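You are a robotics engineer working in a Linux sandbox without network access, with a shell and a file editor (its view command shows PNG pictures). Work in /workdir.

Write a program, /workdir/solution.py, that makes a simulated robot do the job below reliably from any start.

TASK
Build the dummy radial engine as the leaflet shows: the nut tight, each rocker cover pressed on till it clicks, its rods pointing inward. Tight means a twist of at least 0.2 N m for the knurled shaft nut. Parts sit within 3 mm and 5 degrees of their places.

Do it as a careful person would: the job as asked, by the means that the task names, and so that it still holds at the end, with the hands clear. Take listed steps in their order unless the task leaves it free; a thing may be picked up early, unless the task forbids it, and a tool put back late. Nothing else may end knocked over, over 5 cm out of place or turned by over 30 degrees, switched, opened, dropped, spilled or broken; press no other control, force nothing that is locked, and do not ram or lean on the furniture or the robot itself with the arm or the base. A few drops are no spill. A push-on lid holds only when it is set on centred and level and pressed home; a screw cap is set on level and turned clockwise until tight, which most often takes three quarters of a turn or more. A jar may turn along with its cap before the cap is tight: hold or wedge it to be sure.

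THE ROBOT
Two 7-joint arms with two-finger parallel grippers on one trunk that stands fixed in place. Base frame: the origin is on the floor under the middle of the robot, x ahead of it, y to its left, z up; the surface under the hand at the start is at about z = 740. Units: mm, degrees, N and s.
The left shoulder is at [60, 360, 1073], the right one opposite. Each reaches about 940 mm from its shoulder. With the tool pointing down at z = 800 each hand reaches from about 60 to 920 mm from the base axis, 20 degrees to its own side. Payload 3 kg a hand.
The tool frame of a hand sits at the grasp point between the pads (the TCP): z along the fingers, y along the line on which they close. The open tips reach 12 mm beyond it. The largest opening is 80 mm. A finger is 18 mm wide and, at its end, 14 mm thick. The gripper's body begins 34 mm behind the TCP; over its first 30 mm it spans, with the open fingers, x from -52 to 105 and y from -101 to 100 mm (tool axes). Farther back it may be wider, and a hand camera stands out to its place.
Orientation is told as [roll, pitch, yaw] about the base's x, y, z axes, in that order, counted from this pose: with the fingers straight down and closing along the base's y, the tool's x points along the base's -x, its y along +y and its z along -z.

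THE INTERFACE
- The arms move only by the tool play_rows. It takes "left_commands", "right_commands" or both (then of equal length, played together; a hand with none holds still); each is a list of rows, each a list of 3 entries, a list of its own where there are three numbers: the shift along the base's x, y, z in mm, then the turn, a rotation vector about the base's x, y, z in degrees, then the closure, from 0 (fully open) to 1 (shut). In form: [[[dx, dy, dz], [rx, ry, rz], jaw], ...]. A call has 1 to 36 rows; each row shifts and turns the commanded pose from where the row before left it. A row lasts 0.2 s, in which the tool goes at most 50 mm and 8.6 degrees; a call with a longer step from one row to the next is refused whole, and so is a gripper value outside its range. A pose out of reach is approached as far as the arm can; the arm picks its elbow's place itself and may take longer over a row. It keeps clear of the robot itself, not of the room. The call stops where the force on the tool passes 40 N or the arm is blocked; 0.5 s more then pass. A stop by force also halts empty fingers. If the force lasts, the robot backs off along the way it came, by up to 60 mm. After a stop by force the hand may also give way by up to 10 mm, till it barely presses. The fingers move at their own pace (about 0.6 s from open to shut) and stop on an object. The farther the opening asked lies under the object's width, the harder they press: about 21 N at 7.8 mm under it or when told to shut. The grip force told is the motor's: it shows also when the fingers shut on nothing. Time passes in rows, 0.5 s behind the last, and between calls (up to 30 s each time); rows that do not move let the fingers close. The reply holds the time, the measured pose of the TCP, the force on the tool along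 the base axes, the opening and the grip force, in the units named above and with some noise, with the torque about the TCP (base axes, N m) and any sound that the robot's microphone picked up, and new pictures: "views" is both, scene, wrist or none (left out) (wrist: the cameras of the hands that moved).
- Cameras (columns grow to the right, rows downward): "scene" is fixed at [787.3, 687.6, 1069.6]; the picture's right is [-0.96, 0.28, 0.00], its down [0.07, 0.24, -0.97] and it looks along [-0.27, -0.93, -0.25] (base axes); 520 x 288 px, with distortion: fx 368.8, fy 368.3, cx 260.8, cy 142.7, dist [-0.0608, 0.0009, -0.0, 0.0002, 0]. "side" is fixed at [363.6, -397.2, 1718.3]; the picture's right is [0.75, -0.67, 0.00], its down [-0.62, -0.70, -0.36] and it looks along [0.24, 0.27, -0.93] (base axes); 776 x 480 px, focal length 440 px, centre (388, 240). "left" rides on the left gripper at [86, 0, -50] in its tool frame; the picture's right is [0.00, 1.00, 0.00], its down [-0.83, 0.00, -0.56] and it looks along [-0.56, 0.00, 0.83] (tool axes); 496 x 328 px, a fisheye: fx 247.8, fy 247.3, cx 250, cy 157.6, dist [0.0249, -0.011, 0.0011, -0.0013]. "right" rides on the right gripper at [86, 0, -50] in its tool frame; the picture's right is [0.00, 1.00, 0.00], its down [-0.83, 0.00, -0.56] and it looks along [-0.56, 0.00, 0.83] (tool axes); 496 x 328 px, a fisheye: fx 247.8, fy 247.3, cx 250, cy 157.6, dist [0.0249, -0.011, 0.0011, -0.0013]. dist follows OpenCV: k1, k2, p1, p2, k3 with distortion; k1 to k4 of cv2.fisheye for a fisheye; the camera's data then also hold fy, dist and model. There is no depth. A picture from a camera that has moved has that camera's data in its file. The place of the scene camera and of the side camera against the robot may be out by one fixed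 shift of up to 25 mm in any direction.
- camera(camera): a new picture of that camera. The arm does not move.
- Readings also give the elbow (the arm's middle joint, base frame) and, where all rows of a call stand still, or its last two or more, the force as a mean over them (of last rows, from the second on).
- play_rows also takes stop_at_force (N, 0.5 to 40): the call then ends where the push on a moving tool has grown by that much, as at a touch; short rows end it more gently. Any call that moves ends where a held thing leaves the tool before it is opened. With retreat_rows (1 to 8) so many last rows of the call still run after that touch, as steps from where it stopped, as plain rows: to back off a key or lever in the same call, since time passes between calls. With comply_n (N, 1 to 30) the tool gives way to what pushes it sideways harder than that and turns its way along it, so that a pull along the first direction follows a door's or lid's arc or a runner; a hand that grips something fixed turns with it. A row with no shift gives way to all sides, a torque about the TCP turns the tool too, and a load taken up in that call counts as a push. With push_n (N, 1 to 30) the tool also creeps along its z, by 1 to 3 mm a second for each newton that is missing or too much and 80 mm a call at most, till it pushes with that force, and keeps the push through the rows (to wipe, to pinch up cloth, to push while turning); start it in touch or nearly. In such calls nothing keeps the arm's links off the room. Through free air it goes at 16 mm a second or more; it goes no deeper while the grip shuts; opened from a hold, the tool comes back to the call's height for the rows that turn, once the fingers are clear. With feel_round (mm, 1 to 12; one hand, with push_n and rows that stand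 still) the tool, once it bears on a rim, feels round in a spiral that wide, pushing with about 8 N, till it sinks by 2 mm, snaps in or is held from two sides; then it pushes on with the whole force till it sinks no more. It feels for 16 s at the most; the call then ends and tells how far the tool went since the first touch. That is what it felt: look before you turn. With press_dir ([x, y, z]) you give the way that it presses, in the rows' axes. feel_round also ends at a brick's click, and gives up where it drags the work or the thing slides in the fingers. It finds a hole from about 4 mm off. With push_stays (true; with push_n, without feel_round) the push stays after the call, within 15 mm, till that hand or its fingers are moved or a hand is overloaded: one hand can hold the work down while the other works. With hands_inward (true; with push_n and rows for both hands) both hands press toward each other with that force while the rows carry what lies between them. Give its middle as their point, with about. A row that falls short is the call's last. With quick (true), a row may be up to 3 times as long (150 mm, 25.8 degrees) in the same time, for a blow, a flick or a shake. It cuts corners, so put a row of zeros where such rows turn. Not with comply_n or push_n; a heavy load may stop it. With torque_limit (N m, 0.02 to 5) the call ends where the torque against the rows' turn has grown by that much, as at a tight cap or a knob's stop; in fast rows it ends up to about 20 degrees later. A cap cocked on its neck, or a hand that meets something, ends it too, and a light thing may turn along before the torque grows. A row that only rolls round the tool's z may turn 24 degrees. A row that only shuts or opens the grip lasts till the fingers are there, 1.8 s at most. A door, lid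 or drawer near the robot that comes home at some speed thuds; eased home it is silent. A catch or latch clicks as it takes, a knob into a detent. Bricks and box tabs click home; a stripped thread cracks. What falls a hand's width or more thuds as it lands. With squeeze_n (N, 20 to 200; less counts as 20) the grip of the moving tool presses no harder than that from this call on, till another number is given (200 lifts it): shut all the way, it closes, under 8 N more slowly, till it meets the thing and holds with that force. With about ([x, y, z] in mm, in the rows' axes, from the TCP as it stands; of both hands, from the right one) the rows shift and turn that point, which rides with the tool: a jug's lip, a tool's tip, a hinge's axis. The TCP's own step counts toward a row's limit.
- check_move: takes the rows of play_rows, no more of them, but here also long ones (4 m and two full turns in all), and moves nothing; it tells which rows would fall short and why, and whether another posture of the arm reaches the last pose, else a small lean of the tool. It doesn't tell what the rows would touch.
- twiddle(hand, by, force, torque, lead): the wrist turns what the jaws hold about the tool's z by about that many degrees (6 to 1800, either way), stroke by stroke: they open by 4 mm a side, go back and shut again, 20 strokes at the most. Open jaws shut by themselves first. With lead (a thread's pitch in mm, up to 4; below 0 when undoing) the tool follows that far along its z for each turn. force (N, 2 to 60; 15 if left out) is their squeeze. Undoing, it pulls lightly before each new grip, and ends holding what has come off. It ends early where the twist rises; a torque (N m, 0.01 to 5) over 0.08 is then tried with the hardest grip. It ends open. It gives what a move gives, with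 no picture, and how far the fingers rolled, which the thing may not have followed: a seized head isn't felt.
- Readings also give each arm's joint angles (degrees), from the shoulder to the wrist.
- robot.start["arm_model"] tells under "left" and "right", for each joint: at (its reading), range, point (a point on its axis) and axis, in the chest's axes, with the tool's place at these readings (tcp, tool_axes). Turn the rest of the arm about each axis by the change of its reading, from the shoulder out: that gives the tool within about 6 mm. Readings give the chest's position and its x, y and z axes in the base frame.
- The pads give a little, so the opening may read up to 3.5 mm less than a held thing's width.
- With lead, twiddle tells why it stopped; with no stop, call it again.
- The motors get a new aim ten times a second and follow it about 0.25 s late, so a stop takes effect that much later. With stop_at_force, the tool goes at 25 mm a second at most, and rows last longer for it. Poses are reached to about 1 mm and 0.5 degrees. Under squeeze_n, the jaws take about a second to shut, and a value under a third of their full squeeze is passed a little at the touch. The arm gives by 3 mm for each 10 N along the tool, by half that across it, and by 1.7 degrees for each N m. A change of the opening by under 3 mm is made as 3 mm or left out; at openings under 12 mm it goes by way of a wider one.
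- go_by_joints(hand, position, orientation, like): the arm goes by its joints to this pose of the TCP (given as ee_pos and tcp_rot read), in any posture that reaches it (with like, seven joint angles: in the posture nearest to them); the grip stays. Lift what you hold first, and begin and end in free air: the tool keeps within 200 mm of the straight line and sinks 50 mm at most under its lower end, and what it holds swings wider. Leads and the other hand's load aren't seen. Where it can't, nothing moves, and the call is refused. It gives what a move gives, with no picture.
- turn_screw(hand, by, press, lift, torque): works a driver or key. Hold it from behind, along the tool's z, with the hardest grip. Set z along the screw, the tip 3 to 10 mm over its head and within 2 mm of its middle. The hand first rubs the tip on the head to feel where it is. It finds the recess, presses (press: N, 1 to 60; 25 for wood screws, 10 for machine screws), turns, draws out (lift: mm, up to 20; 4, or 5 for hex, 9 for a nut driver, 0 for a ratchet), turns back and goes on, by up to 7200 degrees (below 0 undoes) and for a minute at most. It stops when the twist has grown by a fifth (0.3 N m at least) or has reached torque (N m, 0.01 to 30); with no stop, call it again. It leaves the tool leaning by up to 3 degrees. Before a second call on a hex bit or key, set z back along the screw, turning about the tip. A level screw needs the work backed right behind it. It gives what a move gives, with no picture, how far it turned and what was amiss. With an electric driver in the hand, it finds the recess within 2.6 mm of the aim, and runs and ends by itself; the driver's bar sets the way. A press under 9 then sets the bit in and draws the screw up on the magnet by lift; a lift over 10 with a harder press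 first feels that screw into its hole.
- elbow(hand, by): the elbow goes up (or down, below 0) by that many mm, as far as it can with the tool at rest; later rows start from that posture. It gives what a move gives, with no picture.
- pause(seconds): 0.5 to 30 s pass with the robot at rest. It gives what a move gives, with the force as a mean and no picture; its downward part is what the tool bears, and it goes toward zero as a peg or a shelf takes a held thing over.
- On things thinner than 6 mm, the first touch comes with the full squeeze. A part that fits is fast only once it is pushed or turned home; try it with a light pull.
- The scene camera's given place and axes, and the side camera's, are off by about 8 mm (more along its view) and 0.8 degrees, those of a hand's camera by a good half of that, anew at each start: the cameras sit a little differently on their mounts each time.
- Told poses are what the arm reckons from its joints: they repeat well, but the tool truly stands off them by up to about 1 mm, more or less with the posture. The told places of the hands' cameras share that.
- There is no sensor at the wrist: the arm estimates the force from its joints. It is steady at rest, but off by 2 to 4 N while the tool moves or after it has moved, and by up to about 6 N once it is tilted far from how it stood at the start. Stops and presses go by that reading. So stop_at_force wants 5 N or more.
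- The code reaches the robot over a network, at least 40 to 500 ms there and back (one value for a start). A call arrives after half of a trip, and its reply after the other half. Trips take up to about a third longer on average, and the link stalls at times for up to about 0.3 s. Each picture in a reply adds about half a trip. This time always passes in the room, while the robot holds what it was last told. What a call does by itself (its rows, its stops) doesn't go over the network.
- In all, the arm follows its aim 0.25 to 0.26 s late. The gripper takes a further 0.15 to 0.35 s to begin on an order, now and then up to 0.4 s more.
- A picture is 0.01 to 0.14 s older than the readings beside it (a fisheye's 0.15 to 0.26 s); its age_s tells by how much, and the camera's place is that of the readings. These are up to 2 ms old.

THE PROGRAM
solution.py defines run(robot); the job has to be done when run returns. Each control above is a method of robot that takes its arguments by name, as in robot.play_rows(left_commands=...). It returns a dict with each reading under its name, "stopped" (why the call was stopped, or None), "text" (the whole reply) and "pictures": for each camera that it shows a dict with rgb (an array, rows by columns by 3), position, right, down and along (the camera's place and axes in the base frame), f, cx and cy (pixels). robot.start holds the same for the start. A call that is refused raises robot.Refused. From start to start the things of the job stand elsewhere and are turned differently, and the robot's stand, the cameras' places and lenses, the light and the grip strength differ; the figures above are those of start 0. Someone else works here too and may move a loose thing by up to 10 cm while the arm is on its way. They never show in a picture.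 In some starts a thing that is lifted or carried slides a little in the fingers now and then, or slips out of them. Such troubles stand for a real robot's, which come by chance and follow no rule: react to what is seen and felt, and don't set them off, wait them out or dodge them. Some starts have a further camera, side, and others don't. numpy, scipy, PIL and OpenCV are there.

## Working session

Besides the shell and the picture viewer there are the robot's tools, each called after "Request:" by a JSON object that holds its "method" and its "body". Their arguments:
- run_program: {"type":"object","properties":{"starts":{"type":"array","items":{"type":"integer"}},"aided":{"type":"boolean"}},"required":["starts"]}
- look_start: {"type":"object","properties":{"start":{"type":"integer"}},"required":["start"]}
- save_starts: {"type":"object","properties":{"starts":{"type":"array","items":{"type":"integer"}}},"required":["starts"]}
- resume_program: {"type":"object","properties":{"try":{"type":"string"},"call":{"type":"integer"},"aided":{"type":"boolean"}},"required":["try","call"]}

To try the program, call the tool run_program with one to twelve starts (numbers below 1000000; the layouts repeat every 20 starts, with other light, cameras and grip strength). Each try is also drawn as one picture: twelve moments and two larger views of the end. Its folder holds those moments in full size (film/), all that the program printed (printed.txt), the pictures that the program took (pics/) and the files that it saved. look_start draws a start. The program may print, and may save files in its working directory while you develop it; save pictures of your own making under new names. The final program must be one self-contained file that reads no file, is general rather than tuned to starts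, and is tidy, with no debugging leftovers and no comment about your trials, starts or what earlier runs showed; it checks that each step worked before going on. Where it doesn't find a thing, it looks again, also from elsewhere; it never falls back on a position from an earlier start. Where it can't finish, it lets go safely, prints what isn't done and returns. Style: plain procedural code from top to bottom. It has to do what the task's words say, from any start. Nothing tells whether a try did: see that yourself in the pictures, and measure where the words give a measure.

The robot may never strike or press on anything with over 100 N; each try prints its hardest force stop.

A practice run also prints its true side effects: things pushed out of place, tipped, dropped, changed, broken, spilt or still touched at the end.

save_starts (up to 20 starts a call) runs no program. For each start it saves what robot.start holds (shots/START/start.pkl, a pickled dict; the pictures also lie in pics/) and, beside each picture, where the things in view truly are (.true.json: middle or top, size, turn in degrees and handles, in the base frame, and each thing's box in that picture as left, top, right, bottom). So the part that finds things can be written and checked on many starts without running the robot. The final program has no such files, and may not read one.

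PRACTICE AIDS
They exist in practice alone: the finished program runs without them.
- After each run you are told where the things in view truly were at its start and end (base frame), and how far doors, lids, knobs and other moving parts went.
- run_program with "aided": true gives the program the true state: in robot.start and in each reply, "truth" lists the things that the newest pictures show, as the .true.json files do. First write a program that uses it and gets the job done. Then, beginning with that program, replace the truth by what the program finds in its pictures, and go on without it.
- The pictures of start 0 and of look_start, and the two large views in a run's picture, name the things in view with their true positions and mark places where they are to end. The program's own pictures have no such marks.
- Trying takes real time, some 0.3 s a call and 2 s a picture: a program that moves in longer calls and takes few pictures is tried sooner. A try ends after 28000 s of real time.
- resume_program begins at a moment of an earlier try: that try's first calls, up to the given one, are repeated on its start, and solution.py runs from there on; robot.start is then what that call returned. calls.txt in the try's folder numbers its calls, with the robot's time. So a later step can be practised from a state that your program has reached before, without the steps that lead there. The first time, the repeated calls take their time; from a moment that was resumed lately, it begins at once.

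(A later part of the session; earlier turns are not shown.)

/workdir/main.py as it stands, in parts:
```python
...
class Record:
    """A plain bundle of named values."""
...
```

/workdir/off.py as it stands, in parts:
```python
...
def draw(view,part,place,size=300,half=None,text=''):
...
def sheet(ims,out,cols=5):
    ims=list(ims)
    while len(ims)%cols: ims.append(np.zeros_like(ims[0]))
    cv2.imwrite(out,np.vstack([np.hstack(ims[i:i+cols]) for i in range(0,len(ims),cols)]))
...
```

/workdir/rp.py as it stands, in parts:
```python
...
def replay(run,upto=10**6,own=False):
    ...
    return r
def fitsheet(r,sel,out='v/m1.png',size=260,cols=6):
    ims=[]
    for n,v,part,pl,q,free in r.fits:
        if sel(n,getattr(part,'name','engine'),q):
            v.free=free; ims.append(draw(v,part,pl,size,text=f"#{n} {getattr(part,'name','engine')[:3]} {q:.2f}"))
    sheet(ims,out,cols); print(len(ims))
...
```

```bash
cd /workdir && tail -qn1 runs/019_start*/log.txt; for s in 0 5 3 19; do python3 - <<E
import os,glob
fs=sorted(glob.glob('runs/019_start$s/pics/*.png')); print($s,len(fs),round(os.path.getmtime(fs[-1])-os.path.getmtime(fs[0])), round(os.path.getmtime('runs/019_start$s/log.txt')-os.path.getmtime('runs/019_start$s/solution.py')))
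E
done; awk '/MOUNTED 2$/,/MOUNTED 3$/' runs/019_start5/log.txt | cut -c1-150; awk '/MOUNTED 13$/,/MOUNTED 14$/' runs/019_start5/log.txt | cut -c1-150
```

```text
END cpu 74
END cpu 94
END cpu 158
END cpu 62
0 94 0 2757
5 90 0 2547
3 207 0 3609
19 166 0 4453
MOUNTED 2
PLAN cylinder right hold 0 from [431.83 -61.18 740.  ] -5 seat 1
#90 203.9 r4 [628.2, -87.6, 915.2] [-0.3, -0.2, -179.7] op 41.7 0.2 F [-2.0, 0.3, 0.8] T -0.14  
#91 206.2 rJ [420.3, -58.9, 915.4] [0.0, 0.2, 174.5] op 41.7 0.1 F [-2.3, -0.3, 1.0] T -0.18   [36, 2, 3, 143, 0, 35, -134]
#92 208.3 r6 [410.9, -59.2, 831.1] [0.1, 0.0, 174.5] op 41.7 0.0 F [-2.6, 0.5, -1.0] T -0.02 PIC 
   fit cylinder q 0.75 [ 0.12 -0.28  0.    0.    0.    0.1 ] at [431.92 -61.47 740.  ] -5.4
#93 210.2 r1 [411.1, -59.0, 800.9] [0.1, 0.0, 174.5] op 41.7 0.0 F [-3.3, 0.5, 0.6] T 0.07  
#94 213.0 r2 [411.2, -59.2, 756.1] [0.1, 0.1, 174.5] op 41.7 0.1 F [-3.7, -0.3, -1.6] T -0.14  
#95 214.7 r2 [411.1, -59.3, 756.1] [0.1, 0.1, 174.5] op 27.8 21.6 F [-3.7, -0.3, -1.6] T -0.13  
#96 216.9 r6 [419.9, -59.5, 915.5] [0.1, 0.0, 174.5] op 27.8 22.1 F [-3.9, -0.4, 0.6] T -0.13  
#97 223.7 rJ [547.5, -23.5, 915.3] [0.0, 0.2, -76.8] op 27.8 21.6 F [-2.0, -0.1, 0.1] T 0.01   [56, 20, -23, 118, 12, 44, 104]
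#98 225.7 r5 [547.4, -24.1, 865.2] [0.0, 0.2, -77.0] op 27.8 21.6 F [-1.9, 0.8, 1.3] T -0.03 PIC 
   fit cylinder q 0.70 [ 1.05  0.33 -0.14  0.14 -1.45 -0.17] at [542.1   -2.63 849.13] 102.8
   fit engine q 0.76 [ 0.03  0.59  0.23 -0.03  0.    0.16] at [561.89 -87.52 740.23] 51.8
#99 227.4 r1 [547.5, -23.8, 865.5] [0.1, -1.7, -76.5] op 27.8 21.8 F [-2.3, 1.1, -0.7] T 0.0  
#100 229.0 r3 [547.7, -24.1, 791.1] [0.1, -1.6, -76.6] op 27.8 22.0 F [-2.2, -1.0, 0.2] T -0.01  
#101 231.2 r6 [547.7, -23.4, 776.6] [0.0, -1.5, -76.5] op 27.8 22.2 F [-2.5, -0.5, 2.9] T 0.02  
ENTER cylinder True height -0.1 err [0.43 0.4  0.09]
#102 232.9 r2 [547.2, -23.5, 775.5] [0.0, -1.5, -76.6] op 41.7 0.0 F [-1.3, 2.6, 0.7] T -0.01  
#103 234.9 r5 [547.3, -23.4, 820.7] [0.0, -1.5, -76.6] op 41.7 0.1 F [-2.8, -0.1, 0.1] T 0.06 PIC 
   fit cylinder q 0.67 [ 0.36 -0.24  0.34  0.46  0.15  0.35] at [542.11  -2.42 760.34] 103.6
MOUNTED 3
MOUNTED 13
PLAN rocker cover right hold 0 from [ 416.91 -349.94  740.  ] 0 seat 1
#347 821.5 r4 [649.0, -94.6, 914.8] [-0.2, -0.1, 174.4] op 0.0 14.4 F [-3.0, -2.2, -0.2] T -0.09  
#348 824.4 rJ [419.5, -349.9, 914.6] [-0.2, 0.0, 179.3] op 0.0 15.0 F [-1.4, 1.7, -0.1] T -0.05   [4, -16, -2, 163, -1, 33, -177]
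#349 826.6 r6 [417.1, -349.7, 829.2] [-0.1, 0.1, 179.6] op 43.9 0.1 F [-1.5, 1.3, -0.8] T -0.01 PIC 
   fit rocker cover q 0.98 [-0.51  0.15  0.    0.    0.    0.64] at [ 416.41 -349.78  740.  ] 0.2
#350 828.2 r1 [416.6, -349.7, 799.4] [-0.1, 0.1, -179.9] op 43.9 0.1 F [-1.4, 1.4, -2.7] T -0.14  
#351 831.1 r2 [416.5, -349.4, 754.1] [-0.1, 0.1, -179.9] op 43.9 0.1 F [-1.0, 2.1, 0.5] T 0.03  
#352 833.4 r2 [416.5, -349.3, 753.7] [-0.1, 0.1, -179.9] op 29.4 22.2 F [-1.5, -1.3, -0.4] T 0.04  
#353 835.6 r6 [419.5, -349.1, 914.1] [-0.1, 0.0, -179.9] op 29.4 21.9 F [-2.1, 0.3, -2.1] T 0.02  
#354 843.3 rJ [550.0, 0.5, 914.9] [-0.1, -0.2, -82.4] op 29.4 22.1 F [-2.5, -0.8, -0.7] T 0.0   [84, 33, -51, 112, 33, 51, 98]
#355 845.3 r5 [550.3, 0.5, 862.7] [-0.1, -0.2, -82.4] op 29.4 21.6 F [-0.6, 1.0, -1.6] T 0.06 PIC 
   fit rocker cover q 0.81 [ 0.83  0.37  0.85 -0.49 -0.27  0.61] at [549.8    1.23 849.55] 98.2
   fit engine q 0.68 [-0.12 -1.16  0.4  -0.03 -0.01  1.55] at [562.02 -87.06 740.4 ] 47.6
   fit cylinder q 0.71 [-0.12  0.15  0.    0.    0.    0.31] at [548.19  -1.27 760.  ] 99.4
#356 848.1 r1 [548.0, -2.0, 863.4] [-0.6, -0.4, -81.1] op 29.4 21.5 F [-2.0, -0.1, -1.7] T 0.09  
#357 849.7 r3 [549.0, -1.7, 809.6] [-0.5, -0.4, -81.1] op 29.4 22.3 F [-2.8, 0.8, -1.5] T -0.04  
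#358 851.9 r6 [549.1, -2.3, 797.3] [-0.5, -0.3, -81.1] op 29.4 21.6 F [-3.1, -4.2, 4.9] T 0.05   heard: snap
ENTER rocker cover True height -0.2 err [ 0.32 -0.34  0.15]
#359 854.1 r2 [549.1, -2.4, 797.3] [-0.5, -0.3, -81.1] op 44.4 0.0 F [-2.3, -1.1, -2.0] T 0.03  
#360 856.2 r5 [549.5, -2.5, 841.9] [-0.5, -0.3, -81.1] op 44.4 0.1 F [-2.5, -0.6, -1.3] T 0.06 PIC 
   fit rocker cover q 0.95 [-1.83 -0.05 -1.58 -0.09  2.04 -0.21] at [548.52  -3.07 782.72] 99.2
MOUNTED 14
```

```bash
cd /workdir && sed -n '/^#259 /,/^#267 /p' runs/019_start19/log.txt | cut -c1-330; echo; sed -n '/^#112 /,/^#125 /p' runs/019_start3/log.txt | cut -c1-260; echo; sed -n '/^#118 /,/^#125 /p' runs/019_start5/log.txt | cut -c1-260
```

```text
#259 558.6 r6 [404.6, 197.6, 831.0] [-0.1, 0.0, -172.2] op 41.5 0.1 F [0.8, 1.0, 2.0] T 0.11 PIC 
   fit cylinder q 0.71 [-0.81 -0.33  0.    0.    0.   -0.28] at [424.8  200.16 740.  ] 7.5
#260 560.3 r1 [403.4, 197.5, 801.1] [-0.1, 0.0, -172.2] op 41.5 0.1 F [0.1, 0.8, -0.2] T -0.07  
#261 562.9 r2 [404.1, 197.2, 756.0] [-0.1, 0.1, -172.2] op 41.5 0.0 F [-0.4, 0.8, 1.7] T 0.25  
#262 564.6 r2 [404.1, 197.1, 755.9] [-0.1, 0.0, -172.7] op 27.6 35.1 F [1.3, 0.4, 1.5] T 0.17  
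#263 566.7 r6 [420.6, 197.0, 914.6] [0.0, 0.0, -172.8] op 27.6 34.9 F [0.1, 1.2, -0.9] T 0.22  
#264 568.7 rJ [506.5, 39.3, 918.8] [-0.2, 0.0, 135.5] op 0.0 26.8 F [1.8, -0.6, 0.7] T 0.05  STOP stopped (right hand): the held thing left the tool; the commanded pose is now the measured one heard: thud [42, 20, 0, 116, 0, 44, -93]
#265 569.8 r1 [504.3, 44.3, 918.7] [-0.2, 0.0, 136.1] op 0.0 26.7 F [1.3, -0.2, 0.7] T -0.02  
SAY Looking again: the cylinder slipped out of the fingers
#266 573.1 rJ [329.9, -340.6, 1139.8] [-0.2, -0.1, -0.1] op 0.0 26.9 F [1.5, 1.7, 0.7] T 0.03   [4, -55, 0, 153, 0, 81, 4]
#267 575.7 lJ [454.0, 232.2, 923.5] [0.2, 20.0, -0.2] op 79.9 0.0 F [-1.3, -0.7, -0.5] T -0.1   [14, 1, 2, 139, 6, 60, 12]

#112 217.8 r5 [601.1, -67.7, 865.2] [-0.1, 0.1, -85.5] op 27.6 33.2 F [-1.0, 2.6, 1.6] T -0.02 PIC 
   fit cylinder q 0.69 [ 1.02  0.3   0.62  0.16  0.51 -0.21] at [599.04 -45.75 849.86] 94.3
   fit engine q 0.67 [-0.05 -0.25 -0.04  0.1   0.07  0.2 ] at [ 606.27 -133.15  739.96] 145.9
#113 219.0 r1 [601.7, -68.7, 865.0] [0.4, 0.3, -85.5] op 27.6 33.0 F [-1.3, 0.8, 2.7] T -0.01  
#114 220.4 r4 [603.2, -68.3, 801.7] [0.5, 0.9, -85.5] op 27.6 33.2 F [-10.2, -3.5, 30.1] T 0.11  
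#115 221.8 r6 [604.0, -68.0, 799.5] [0.3, 0.8, -85.6] op 27.6 33.2 F [-1.4, 1.1, 1.7] T 0.21  STOP stopped in row 5 (right hand): the force on the tool passed its limit at 45 N (the readings are from after the stop); the commanded pose is now the measured one
ENTER cylinder False height 24.3 err [ 2.46  0.43 -0.29]
#116 223.2 r4 [602.5, -68.7, 800.0] [0.6, 0.9, -85.6] op 27.7 32.7 F [-3.7, 0.9, 3.0] T 0.09 PIC 
   fit cylinder q 0.26 [-0.99 -0.37  1.84 -1.49 -3.   -0.53] at [601.09 -47.49 786.8 ] 93.7
   fit cylinder q 0.70 [ 0.64  0.07  6.89 -1.92 -8.73  0.18] at [600.48 -45.94 791.86] 94.6
   fit engine q 0.68 [-0.08 -0.    0.24  0.26  0.03 -0.14] at [ 606.34 -133.19  740.24] 145.8
#117 225.1 r2 [602.3, -67.7, 801.8] [-1.4, -8.2, -85.6] op 27.7 33.3 F [0.4, 1.5, 5.5] T -0.09  
#118 225.9 r1 [603.9, -66.3, 797.8] [-1.1, -7.3, -85.4] op 27.9 32.5 F [-5.5, -3.3, 23.5] T 0.07  
#119 227.5 r6 [605.6, -65.9, 796.4] [-1.1, -7.5, -85.5] op 27.7 33.3 F [-3.2, -3.1, 7.1] T 0.02  STOP stopped in row 5 (right hand): the force on the tool passed its limit at 41 N (the readings are from after the stop); the commanded pose is now the measured o
ENTER cylinder False height 24.8 err [3.53 1.62 0.09]
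#120 228.9 r4 [603.0, -67.3, 796.5] [-1.4, -8.2, -85.5] op 27.7 32.7 F [0.5, -1.1, 8.0] T 0.02 PIC 
   fit cylinder q 0.35 [ 1.87 -0.04  2.76  0.11  3.73 -0.38] at [600.65 -44.27 787.62] 94.0
   fit cylinder q 0.64 [  2.07  -0.16   4.23   0.69 -16.37  -0.34] at [600.75 -44.06 789.09] 94.1
   fit engine q 0.68 [ 1.22  0.66  0.11  0.25 -0.13 -1.42] at [ 604.96 -133.04  740.11] 144.4
#121 230.7 r3 [602.9, -65.7, 800.8] [-0.5, -24.1, -87.1] op 27.9 33.0 F [-1.1, 0.4, 16.4] T -0.05  
#122 231.5 r1 [603.4, -65.3, 795.6] [-0.5, -24.0, -87.1] op 27.9 33.2 F [-1.7, -4.6, 22.3] T -0.09  
#123 233.4 r6 [605.1, -63.9, 790.9] [-0.2, -24.2, -87.2] op 27.7 32.6 F [-0.4, 3.0, 6.4] T 0.04  STOP stopped in row 6 (right hand): the force on the tool passed its limit at 46 N (the readings are from after the stop); the commanded pose is now the measured o
ENTER cylinder False height 17.2 err [ 2.95  2.46 -0.06]
#124 235.5 r5 [604.1, -65.2, 913.8] [-0.3, -24.3, -87.3] op 27.7 33.1 F [-0.2, -0.6, 0.8] T -0.1  
REFUSED go_by_joints [424.0, 117.0, 915.0] [0.0, 0.0, 180.0] it found no way there; nothing moved
SAY Looking again: the right arm found no way: it found no way there; nothing moved
#125 240.2 rJ [330.2, -340.1, 1140.4] [0.0, 0.3, -0.2] op 27.7 33.1 F [-0.1, 0.9, 1.9] T 0.09   [4, -54, 0, 153, 0, 82, 4]

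#118 271.9 r4 [603.7, -139.1, 914.1] [0.1, -1.3, 129.0] op 41.7 0.0 F [-4.9, 0.3, -1.1] T 0.08  
#119 274.2 rJ [418.9, 164.4, 914.5] [0.3, 0.0, 177.5] op 41.7 0.1 F [-1.5, 0.0, 0.2] T 0.12   [53, 26, 3, 107, -2, 47, -121]
#120 276.4 r6 [371.9, 164.0, 831.4] [0.2, 0.0, 177.3] op 41.7 0.1 F [-3.0, -1.9, 0.8] T 0.09 PIC 
   fit cylinder q 0.71 [-0.25  0.52  0.    0.    0.    0.1 ] at [392.67 163.5  740.  ] -2.5
#121 278.3 r1 [371.7, 164.8, 801.1] [0.2, -0.1, 177.3] op 41.7 0.1 F [-3.8, 0.6, 0.2] T 0.12  
#122 281.1 r2 [371.7, 164.3, 755.9] [0.2, 0.0, 177.3] op 41.7 0.1 F [-2.7, 1.5, -1.7] T 0.01  
#123 282.9 r2 [371.7, 164.3, 756.1] [0.2, 0.0, 177.3] op 0.0 15.9 F [-2.7, 1.5, -1.7] T 0.01  
#124 284.9 r2 [371.7, 164.3, 756.1] [0.2, 0.0, 177.3] op 42.1 0.1 F [-2.7, 1.4, -1.7] T 0.01  
SAY Looking again: the fingers did not close well on a cylinder
#125 287.1 r6 [419.8, 164.4, 915.3] [0.0, -0.1, 177.5] op 42.1 0.0 F [-2.9, 2.1, 0.1] T -0.16  
```

```bash
cd /workdir && grep -v "^#" runs/019_start3/log.txt | sed -n '18,62p' | cut -c1-150
```

```text
PARTS [('gea', 679, 222, 0, 1.0), ('roc', 459, -250, -10, 0.99), ('roc', 659, -440, 10, 0.99), ('roc', 436, -306, 31, 0.97), ('roc', 630, -283, 3, 0.9
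PLAN cylinder right hold 0 from [ 455.49 -122.77  740.  ] -15 seat -2
   fit cylinder q 0.67 [-0.74 -0.45  0.    0.    0.    0.11] at [ 454.65 -123.01  740.  ] -15.1
   fit cylinder q 0.73 [ 1.    0.62  0.47 -0.23  0.65  0.54] at [670.69 -73.34 849.31] 43.1
   fit engine q 0.87 [ 0.05 -0.31  0.68  0.18 -0.11  0.06] at [ 606.54 -132.9   740.68] 145.7
ENTER cylinder True height 0.4 err [ 0.05  0.13 -0.21]
   fit cylinder q 0.65 [-0.24 -0.   -0.19  0.    0.54  0.04] at [670.21 -73.87 759.81] 42.9
MOUNTED 1
PLAN cylinder right hold 0 from [478.68  28.09 740.  ] -4 seat -3
   fit cylinder q 0.67 [-0.44 -0.04  0.    0.    0.    0.24] at [478.24  28.07 740.  ] -3.3
   fit cylinder q 0.67 [ 0.72  0.01  0.69  0.07  0.57 -0.17] at [ 693.28 -145.46  850.19] -8.8
   fit engine q 0.77 [-0.1   0.31  0.09 -0.01 -0.2  -0.08] at [ 606.44 -133.21  740.09] 145.6
ENTER cylinder True height 0.3 err [ 0.63 -0.08 -0.11]
   fit cylinder q 0.59 [-0.75 -0.41 -1.75 -0.67 -0.87  0.41] at [ 691.7  -146.65  758.25] -8.2
MOUNTED 2
PLAN cylinder right hold 0 from [471.43 111.71 740.  ] -3 seat -1
   fit cylinder q 0.66 [-0.26  0.2   0.    0.    0.   -0.18] at [471.18 111.92 740.  ] -3.6
   fit cylinder q 0.71 [1.25 0.94 0.47 0.09 0.51 0.16] at [599.37 -44.91 849.43] 94.5
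   fit engine q 0.74 [ 0.23  0.29 -0.2   0.25  0.08  0.09] at [ 606.09 -133.32  739.8 ] 145.7
ENTER cylinder True height 0.6 err [0.56 0.25 0.17]
   fit cylinder q 0.65 [-1.25 -0.57 -2.2  -0.01 -1.81  0.95] at [600.27 -47.69 757.8 ] 95.2
PLAN cylinder right hold 0 from [608.23  87.83 740.  ] 8 seat -1
   fit cylinder q 0.69 [-1.49  0.71  0.    0.    0.   -1.07] at [606.66  88.33 740.  ] 6.7
   fit cylinder q 0.69 [ 1.02  0.3   0.62  0.16  0.51 -0.21] at [599.04 -45.75 849.86] 94.3
   fit engine q 0.67 [-0.05 -0.25 -0.04  0.1   0.07  0.2 ] at [ 606.27 -133.15  739.96] 145.9
ENTER cylinder False height 24.3 err [ 2.46  0.43 -0.29]
   fit cylinder q 0.26 [-0.99 -0.37  1.84 -1.49 -3.   -0.53] at [601.09 -47.49 786.8 ] 93.7
   fit cylinder q 0.70 [ 0.64  0.07  6.89 -1.92 -8.73  0.18] at [600.48 -45.94 791.86] 94.6
   fit engine q 0.68 [-0.08 -0.    0.24  0.26  0.03 -0.14] at [ 606.34 -133.19  740.24] 145.8
ENTER cylinder False height 24.8 err [3.53 1.62 0.09]
   fit cylinder q 0.35 [ 1.87 -0.04  2.76  0.11  3.73 -0.38] at [600.65 -44.27 787.62] 94.0
   fit cylinder q 0.64 [  2.07  -0.16   4.23   0.69 -16.37  -0.34] at [600.75 -44.06 789.09] 94.1
   fit engine q 0.68 [ 1.22  0.66  0.11  0.25 -0.13 -1.42] at [ 604.96 -133.04  740.11] 144.4
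ENTER cylinder False height 17.2 err [ 2.95  2.46 -0.06]
REFUSED go_by_joints [424.0, 117.0, 915.0] [0.0, 0.0, 180.0] it found no way there; nothing moved
SAY Looking again: the right arm found no way: it found no way there; nothing moved
ENGINE [ 606.03 -132.66] -164 0.7084195561217166
PARTS [('gea', 679, 222, 0, 1.0), ('roc', 660, -440, 10, 0.98), ('roc', 459, -250, -9, 0.98), ('roc', 528, -302, -4, 0.97), ('roc', 469, -398, -6, 0.9
PLAN cylinder right hold 0 from [445. 117. 740.] 0 seat 3
   fit cylinder q 0.63 [-5.85  0.39  0.    0.    0.    0.28] at [439.15 117.39 740.  ] 0.3
   fit cylinder q 0.65 [ 1.74 -0.21 -3.13  0.12 -0.11 -0.15] at [ 693.28 -148.09  845.81] -10.2
   fit engine q 0.67 [ 1.03 -0.    0.14 -0.17 -0.1  -0.26] at [ 605.04 -132.93  740.14] -164.7
ENTER cylinder False height 22.8 err [ 2.54  1.   -0.15]
   fit cylinder q 0.28 [-1.08  0.03  2.24 -0.71 -1.27 -0.05] at [ 689.23 -149.19  785.03] -10.2
   fit cylinder q 0.53 [ -0.19   0.02   6.79   0.4  -10.73   0.45] at [ 690.11 -149.35  789.58] -9.7
```

```bash
cd /workdir && for s in 0 5; do awk '/MOUNTED 11$/{c++} c==1' runs/019_start$s/log.txt | awk '/^#/{gsub(/[][,]/,""); printf "%s:z%s y%s o%s T%s%s | ", $3,$6,$9,$11,$18,($0~/STOP/?" STOP":""); next} {print "\n" substr($0,1,120)}' | tail -n +1 | cut -c1-2600; done; grep -B5 -A4 STOP runs/019_start0/log.txt | cut -c1-200; grep "REFUSED" -B2 runs/019_start3/log.txt | cut -c1-150
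```

```text
MOUNTED 11
r2:z915.0 y114.1 o40.8 T-0.1 | rJ:z915.4 y69.9 o40.8 T0.05 | r5:z879.9 y70.0 o43.9 T0.02 | 
   fit engine q 0.68 [ 0.2  -0.48 -0.96  0.06  0.21  0.04] at [ 627.6  -130.87  739.04] 54.2
r1:z859.5 y70.0 o43.9 T-0.02 | r1:z834.3 y70.0 o43.9 T0.06 | r7:z834.3 y-179.5 o43.9 T-0.02 | r11:z833.3 y-15.5 o26.6 T0.08 | r1:z833.3 y-22.8 o26.6 T0.08 | r1:z833.3 y-30.3 o26.6 T-0.02 | r1:z833.2 y-37.6 o26.6 T-0.12 | r11:z834.4 y-179.7 o43.7 T-0.16 | r11:z833.6 y-15.6 o26.4 T-0.03 | r1:z833.5 y-22.8 o26.4 T-0.01 | r1:z833.5 y-30.2 o26.4 T-0.19 | r1:z833.5 y-37.8 o26.4 T-0.05 | r11:z834.5 y-179.5 o44.4 T-0.08 | r11:z833.8 y-15.5 o25.9 T-0.04 | r1:z833.7 y-22.9 o25.9 T0.0 | r1:z833.8 y-30.2 o25.9 T0.06 | r1:z833.7 y-37.5 o25.9 T0.03 | r11:z834.4 y-179.8 o43.7 T-0.08 | r11:z833.7 y-14.9 o25.9 T-0.06 | r1:z833.7 y-22.5 o25.9 T-0.03 | r1:z833.7 y-30.1 o25.9 T0.01 | r1:z833.7 y-37.5 o25.9 T-0.06 | r11:z835.1 y-179.8 o43.7 T0.07 | r11:z834.6 y-15.3 o26.2 T-0.09 | r1:z834.6 y-22.4 o26.2 T-0.07 | r1:z834.5 y-30.1 o26.2 T-0.05 | r1:z834.5 y-37.7 o26.2 T-0.07 | r11:z835.1 y-179.4 o44.2 T-0.11 | r11:z834.8 y-15.3 o26.4 T-0.15 | r1:z834.8 y-22.8 o26.4 T-0.15 | r1:z834.8 y-30.3 o26.4 T-0.09 | r1:z834.7 y-37.6 o26.4 T-0.08 | r11:z835.4 y-179.8 o44.4 T-0.05 | r11:z834.9 y-15.3 o26.2 T0.0 | r1:z834.9 y-22.6 o26.2 T-0.08 | r1:z834.8 y-30.4 o26.2 T-0.07 | r1:z834.8 y-37.4 o26.2 T0.0 | r11:z834.7 y-180.0 o44.2 T0.11 | r11:z833.9 y-15.2 o25.9 T0.0 | r1:z833.9 y-22.8 o25.9 T0.11 | r1:z833.8 y-30.0 o25.9 T0.09 | r1:z833.8 y-37.7 o25.9 T0.0 | r11:z834.7 y-179.5 o43.7 T0.03 | r11:z834.1 y-15.1 o26.2 T-0.09 | r1:z834.1 y-22.8 o26.2 T-0.08 | r1:z834.0 y-30.2 o25.9 T-0.13 | r1:z833.9 y-37.7 o25.9 T-0.05 | r11:z834.9 y-179.5 o43.9 T-0.08 | r11:z833.9 y-15.2 o26.4 T0.01 | r1:z833.8 y-22.6 o26.4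 T0.1 | r1:z834.0 y-30.2 o26.2 T0.01 | r1:z834.0 y-37.5 o25.9 T-0.03 | r11:z834.5 y-179.8 o43.7 T0.12 | r11:z834.7 y-15.2 o26.4 T-0.07 | r1:z834.7 y-22.7 o26.2 T-0.14 | r1:z834.7 y-29.8 o25.9 T0.16 | r1:z834.6 y-37.3 o26.2 T0.16 | r11:z834.4 y-179.7 o44.2 T-0.17 | r11:z834.9 y-14.8 o26.4 T0.04 | r1:z835.1 y-22.6 o26.4 T-0.04 | r1:z835.0 y-30.1 o25.9 T-0.09 | r1:z835.2 y-36.9 o25.9 T0.17 | r2:z835.2 y-37.1 o43.7 T-0.1 | r4:z914.9 y-37.6 o43.7 T-0.13 | 

MOUNTED 11
r2:z914.4 y112.0 o40.6 T-0.01 | rJ:z915.2 y70.0 o40.6 T-0.1 | r5:z879.5 y70.2 o43.6 T-0.06 | 
   fit engine q 0.69 [-0.04 -0.1  -0.53  0.01  0.25  0.02] at [562.24 -87.54 739.47] 51.7
r1:z859.6 y70.2 o43.6 T-0.05 | r1:z834.2 y70.2 o43.6 T-0.07 | r7:z833.9 y-179.5 o43.6 T-0.07 | r11:z833.4 y-15.3 o26.4 T-0.02 | r1:z833.4 y-22.4 o26.4 T-0.02 | r1:z833.3 y-30.1 o26.4 T-0.1 | r1:z833.3 y-37.5 o26.4 T-0.21 | r11:z834.9 y-179.4 o44.4 T-0.01 | r11:z833.6 y-15.5 o26.4 T-0.19 | r1:z833.6 y-22.7 o26.4 T-0.03 | r1:z833.6 y-30.4 o26.4 T-0.04 | r1:z833.5 y-37.6 o26.4 T-0.02 | r11:z834.6 y-179.7 o44.4 T0.0 | r11:z833.8 y-15.4 o26.2 T0.06 | r1:z833.8 y-22.6 o26.2 T-0.02 | r1:z833.8 y-30.1 o26.2 T-0.14 | r1:z833.7 y-37.8 o26.2 T-0.08 | r11:z834.5 y-179.8 o44.2 T-0.06 | r11:z833.8 y-15.2 o25.8 T-0.11 | r1:z833.8 y-22.5 o25.8 T-0.2 | r1:z833.7 y-30.1 o25.8 T-0.12 | r1:z833.7 y-37.5 o25.8 T-0.13 | r11:z834.8 y-179.4 o43.8 T-0.05 | r11:z834.2 y-15.3 o26.1 T-0.07 | r1:z834.2 y-22.6 o26.1 T-0.1 | r1:z834.2 y-30.1 o26.1 T-0.11 | r1:z834.2 y-37.6 o26.1 T-0.07 | r11:z834.9 y-179.5 o44.1 T0.07 | r11:z834.1 y-15.1 o26.4 T0.0 | r1:z834.0 y-22.6 o26.4 T-0.15 | r1:z834.0 y-30.2 o26.4 T0.04 | r1:z834.0 y-37.7 o26.4 T-0.06 | r11:z834.4 y-179.8 o44.4 T-0.04 | r11:z833.8 y-15.1 o26.2 T-0.07 | r1:z833.8 y-22.6 o26.2 T-0.06 | r1:z833.8 y-29.9 o26.2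 T-0.22 | r1:z833.8 y-37.6 o26.2 T-0.22 | r11:z834.2 y179.9 o44.2 T-0.06 | r11:z833.5 y-15.1 o25.8 T-0.09 | r1:z833.5 y-22.5 o25.8 T-0.12 | r1:z833.5 y-30.1 o25.8 T-0.02 | r1:z833.5 y-37.6 o25.8 T-0.1 | r11:z834.3 y-179.7 o43.8 T-0.06 | r11:z833.6 y-15.0 o25.9 T0.04 | r1:z833.6 y-22.6 o25.9 T0.04 | r1:z833.6 y-30.3 o25.9 T-0.09 | r1:z833.6 y-37.7 o25.9 T-0.17 | r11:z834.1 y-179.7 o43.9 T-0.07 | r11:z833.7 y-15.2 o26.2 T0.09 | r1:z833.8 y-22.4 o26.2 T0.06 | r1:z833.9 y-30.0 o25.6 T0.02 | r1:z834.1 y-37.0 o25.6 T0.14 | r11:z834.9 y-179.7 o43.6 T-0.08 | r11:z834.5 y-15.3 o26.2 T-0.11 | r1:z834.5 y-22.6 o25.6 T0.09 | r1:z834.5 y-29.9 o26.1 T0.24 | r1:z834.4 y-37.5 o26.4 T-0.02 | r11:z834.6 y-179.6 o44.2 T-0.11 | r11:z834.9 y-15.1 o26.4 T-0.03 | r1:z834.8 y-22.4 o25.9 T-0.19 | r1:z834.9 y-29.4 o25.6 T0.04 | r1:z834.8 y-37.0 o26.1 T0.15 | r2:z834.7 y-37.7 o44.1 T-0.02 | r4:z914.5 y-37.7 o44.1 T-0.16 | 
   fit cylinder q 0.81 [-0.26 -1.04  0.53 -0.18  0.38  0.16] at [ 714.34 -128.4   849.59] 2.8
   fit engine q 0.78 [-0.2  -0.49  0.46  0.14  0.08 -0.02] at [ 627.6  -131.57  740.46] 54.0
#85 183.4 r1 [693.7, -127.5, 864.9] [-0.3, 0.5, -177.9] op 27.6 21.1 F [2.2, 0.9, -0.9] T -0.05  
#86 185.1 r4 [693.8, -127.4, 789.6] [-0.4, 0.6, -177.9] op 27.6 20.7 F [2.4, 1.2, -0.1] T 0.03  
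#87 187.2 r6 [694.0, -127.5, 781.0] [-0.3, 0.4, -177.8] op 27.8 21.0 F [-5.9, -1.6, 14.8] T 0.02  
#88 188.5 r14 [694.1, -127.7, 775.6] [-0.3, 0.5, -177.8] op 27.6 20.8 F [0.5, 1.7, 0.6] T -0.01  STOP stopped in row 3 (right hand): the force on the tool passed its limit at 40 N (the readings are fr
ENTER cylinder False height 0.3 err [ 0.39 -0.09 -0.16]
#89 190.2 r4 [693.7, -128.1, 798.8] [-0.3, 0.5, -177.8] op 27.6 20.9 F [2.6, 0.9, -1.3] T 0.05 PIC 
   fit cylinder q 0.67 [ 0.53  0.54  0.7  -0.14  1.15 -0.  ] at [ 715.1  -127.7   784.21] 2.4
   fit engine q 0.75 [ 0.27 -0.01  0.35 -0.05  0.13  0.03] at [ 627.77 -131.36  740.35] 54.0
ENTER cylinder False height 17.2 err [ 2.95  2.46 -0.06]
#124 235.5 r5 [604.1, -65.2, 913.8] [-0.3, -24.3, -87.3] op 27.7 33.1 F [-0.2, -0.6, 0.8] T -0.1  
REFUSED go_by_joints [424.0, 117.0, 915.0] [0.0, 0.0, 180.0] it found no way there; nothing moved
--
ENTER cylinder False height 17.2 err [ 2.58 -2.07 -0.13]
#443 855.1 r5 [601.8, -70.3, 917.0] [1.2, -23.5, -88.3] op 27.7 33.1 F [-0.9, -0.1, 1.8] T 0.05  
REFUSED go_by_joints [449.0, 17.0, 915.0] [0.0, 0.0, 180.0] it found no way there; nothing moved
```

```bash
cd /workdir && cat > tmp1.py <<'E'
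from rp import *
r=replay('019_start19',124,own=True)
F=[f for f in r.fits if getattr(f[2],'name','')=='cylinder']
print([(f[0],round(f[4],2)) for f in F])
ims=[]
for i in (1,2,10,11):
    n,v,part,pl,q,free=F[i]; v.free=free; ims.append(draw(v,part,pl,700,text=f'#{n} {q:.2f}'))
sheet(ims,'v/m1.png',2)
E
python3 tmp1.py
```

```text
[(64, np.float64(0.72)), (70, np.float64(0.79)), (75, np.float64(0.7)), (78, np.float64(0.77)), (84, np.float64(0.77)), (89, np.float64(0.72)), (92, np.float64(0.71)), (98, np.float64(0.73)), (103, np.float64(0.7)), (106, np.float64(0.69)), (112, np.float64(0.78)), (117, np.float64(0.71)), (120, np.float64(0.69))]
```

View /workdir/v/m1.png

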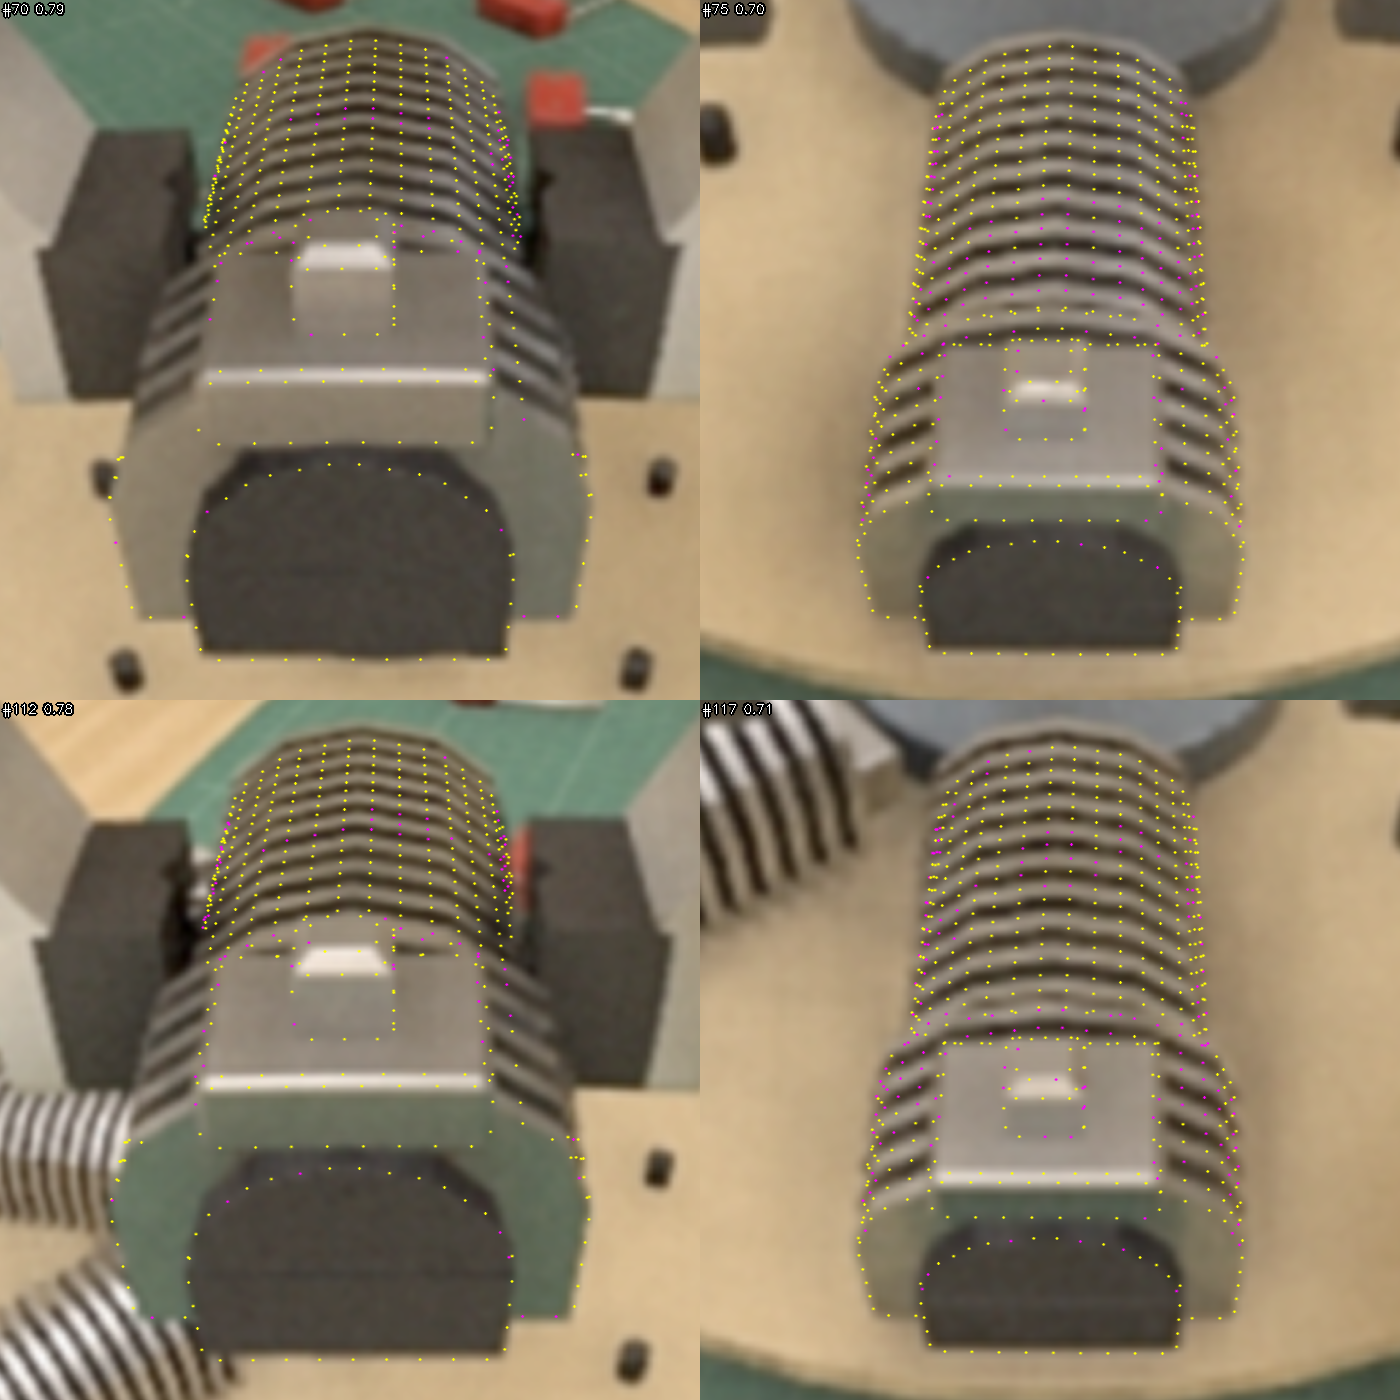

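```bash
cd /workdir && cat > coll.py <<'E'
from rp import *
out=[]
for run,upto in (('019_start0',190),('019_start5',185),('019_start19',117),('019_start3',103)):
    r=replay(run,upto,own=True); n_cyl=0
    L=r.log.split('\n'); seats=[]; plate=None; last=None
    order=[int(l.split('seat')[1]) for l in L if l.startswith('PLAN cyl') and 'seat' in l]
    cur=None; k=0; mounted=[]
    events=[]
    for l in L:
        if l.startswith('PLAN'): cur=int(l.split('seat')[1]) if 'cyl' in l and 'seat' in l else None; stop='cyl' not in l
        if l.startswith('#'): n=int(l[1:].split()[0])
        if l.startswith('ENTER cylinder True') and cur not in mounted: mounted=mounted+[cur]
        if l.startswith('   fit'): events.append(list(mounted))
    for (n,v,part,pl,q,free),m in zip(r.fits,events):
        name=getattr(part,'name','engine'); v=Record(**v.__dict__); v.free=free
        if name=='engine' and n>60 and q>.6: plate=pl; out.append(('engine',run,n,v.__dict__,pl,m))
        if name=='cylinder' and q>.55:
            if pl[2,3]<741: out.append(('table',run,n,v.__dict__,pl,m))
            elif pl[2,3]>840: out.append(('hand',run,n,v.__dict__,pl,m))
            elif pl[2,3]<763 : out.append(('engine',run,n,v.__dict__,plate,m))
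    print(run,len(out),mounted)
pickle.dump(out,open('cylviews.pkl','wb'))
E
python3 coll.py; grep -n "PLAN crank" runs/019_start[05]/log.txt | head -3; grep -A1 "PLAN crank" runs/019_start[05]/log.txt | cut -c1-60
```

```text
019_start0 31 [0, -1, -2, 1, -3, 2, 3]
019_start5 61 [0, -1, 1, -2, 2, -3, 3]
019_start19 78 [3, 2, 1, -3]
019_start3 91 [-2, -3, -1]
runs/019_start0/log.txt:237:PLAN crankcase front left hold 2 from [818.81 111.85 740.  ] -15 RELAY
runs/019_start0/log.txt:252:PLAN crankcase front left hold 0 from [457.  -4. 740.] 0 seat 0
runs/019_start5/log.txt:257:PLAN crankcase front left hold 0 from [723.7  125.23 740.  ] 0 seat 0
runs/019_start0/log.txt:PLAN crankcase front left hold 2 fro
runs/019_start0/log.txt-#167 376.5 r4 [569.4, -163.0, 914.3]
--
runs/019_start0/log.txt:PLAN crankcase front left hold 0 fro
runs/019_start0/log.txt-#180 406.1 lJ [456.5, -4.1, 914.8] [
--
runs/019_start5/log.txt:PLAN crankcase front left hold 0 fro
runs/019_start5/log.txt-#185 443.7 r4 [504.4, -116.5, 914.4]
```

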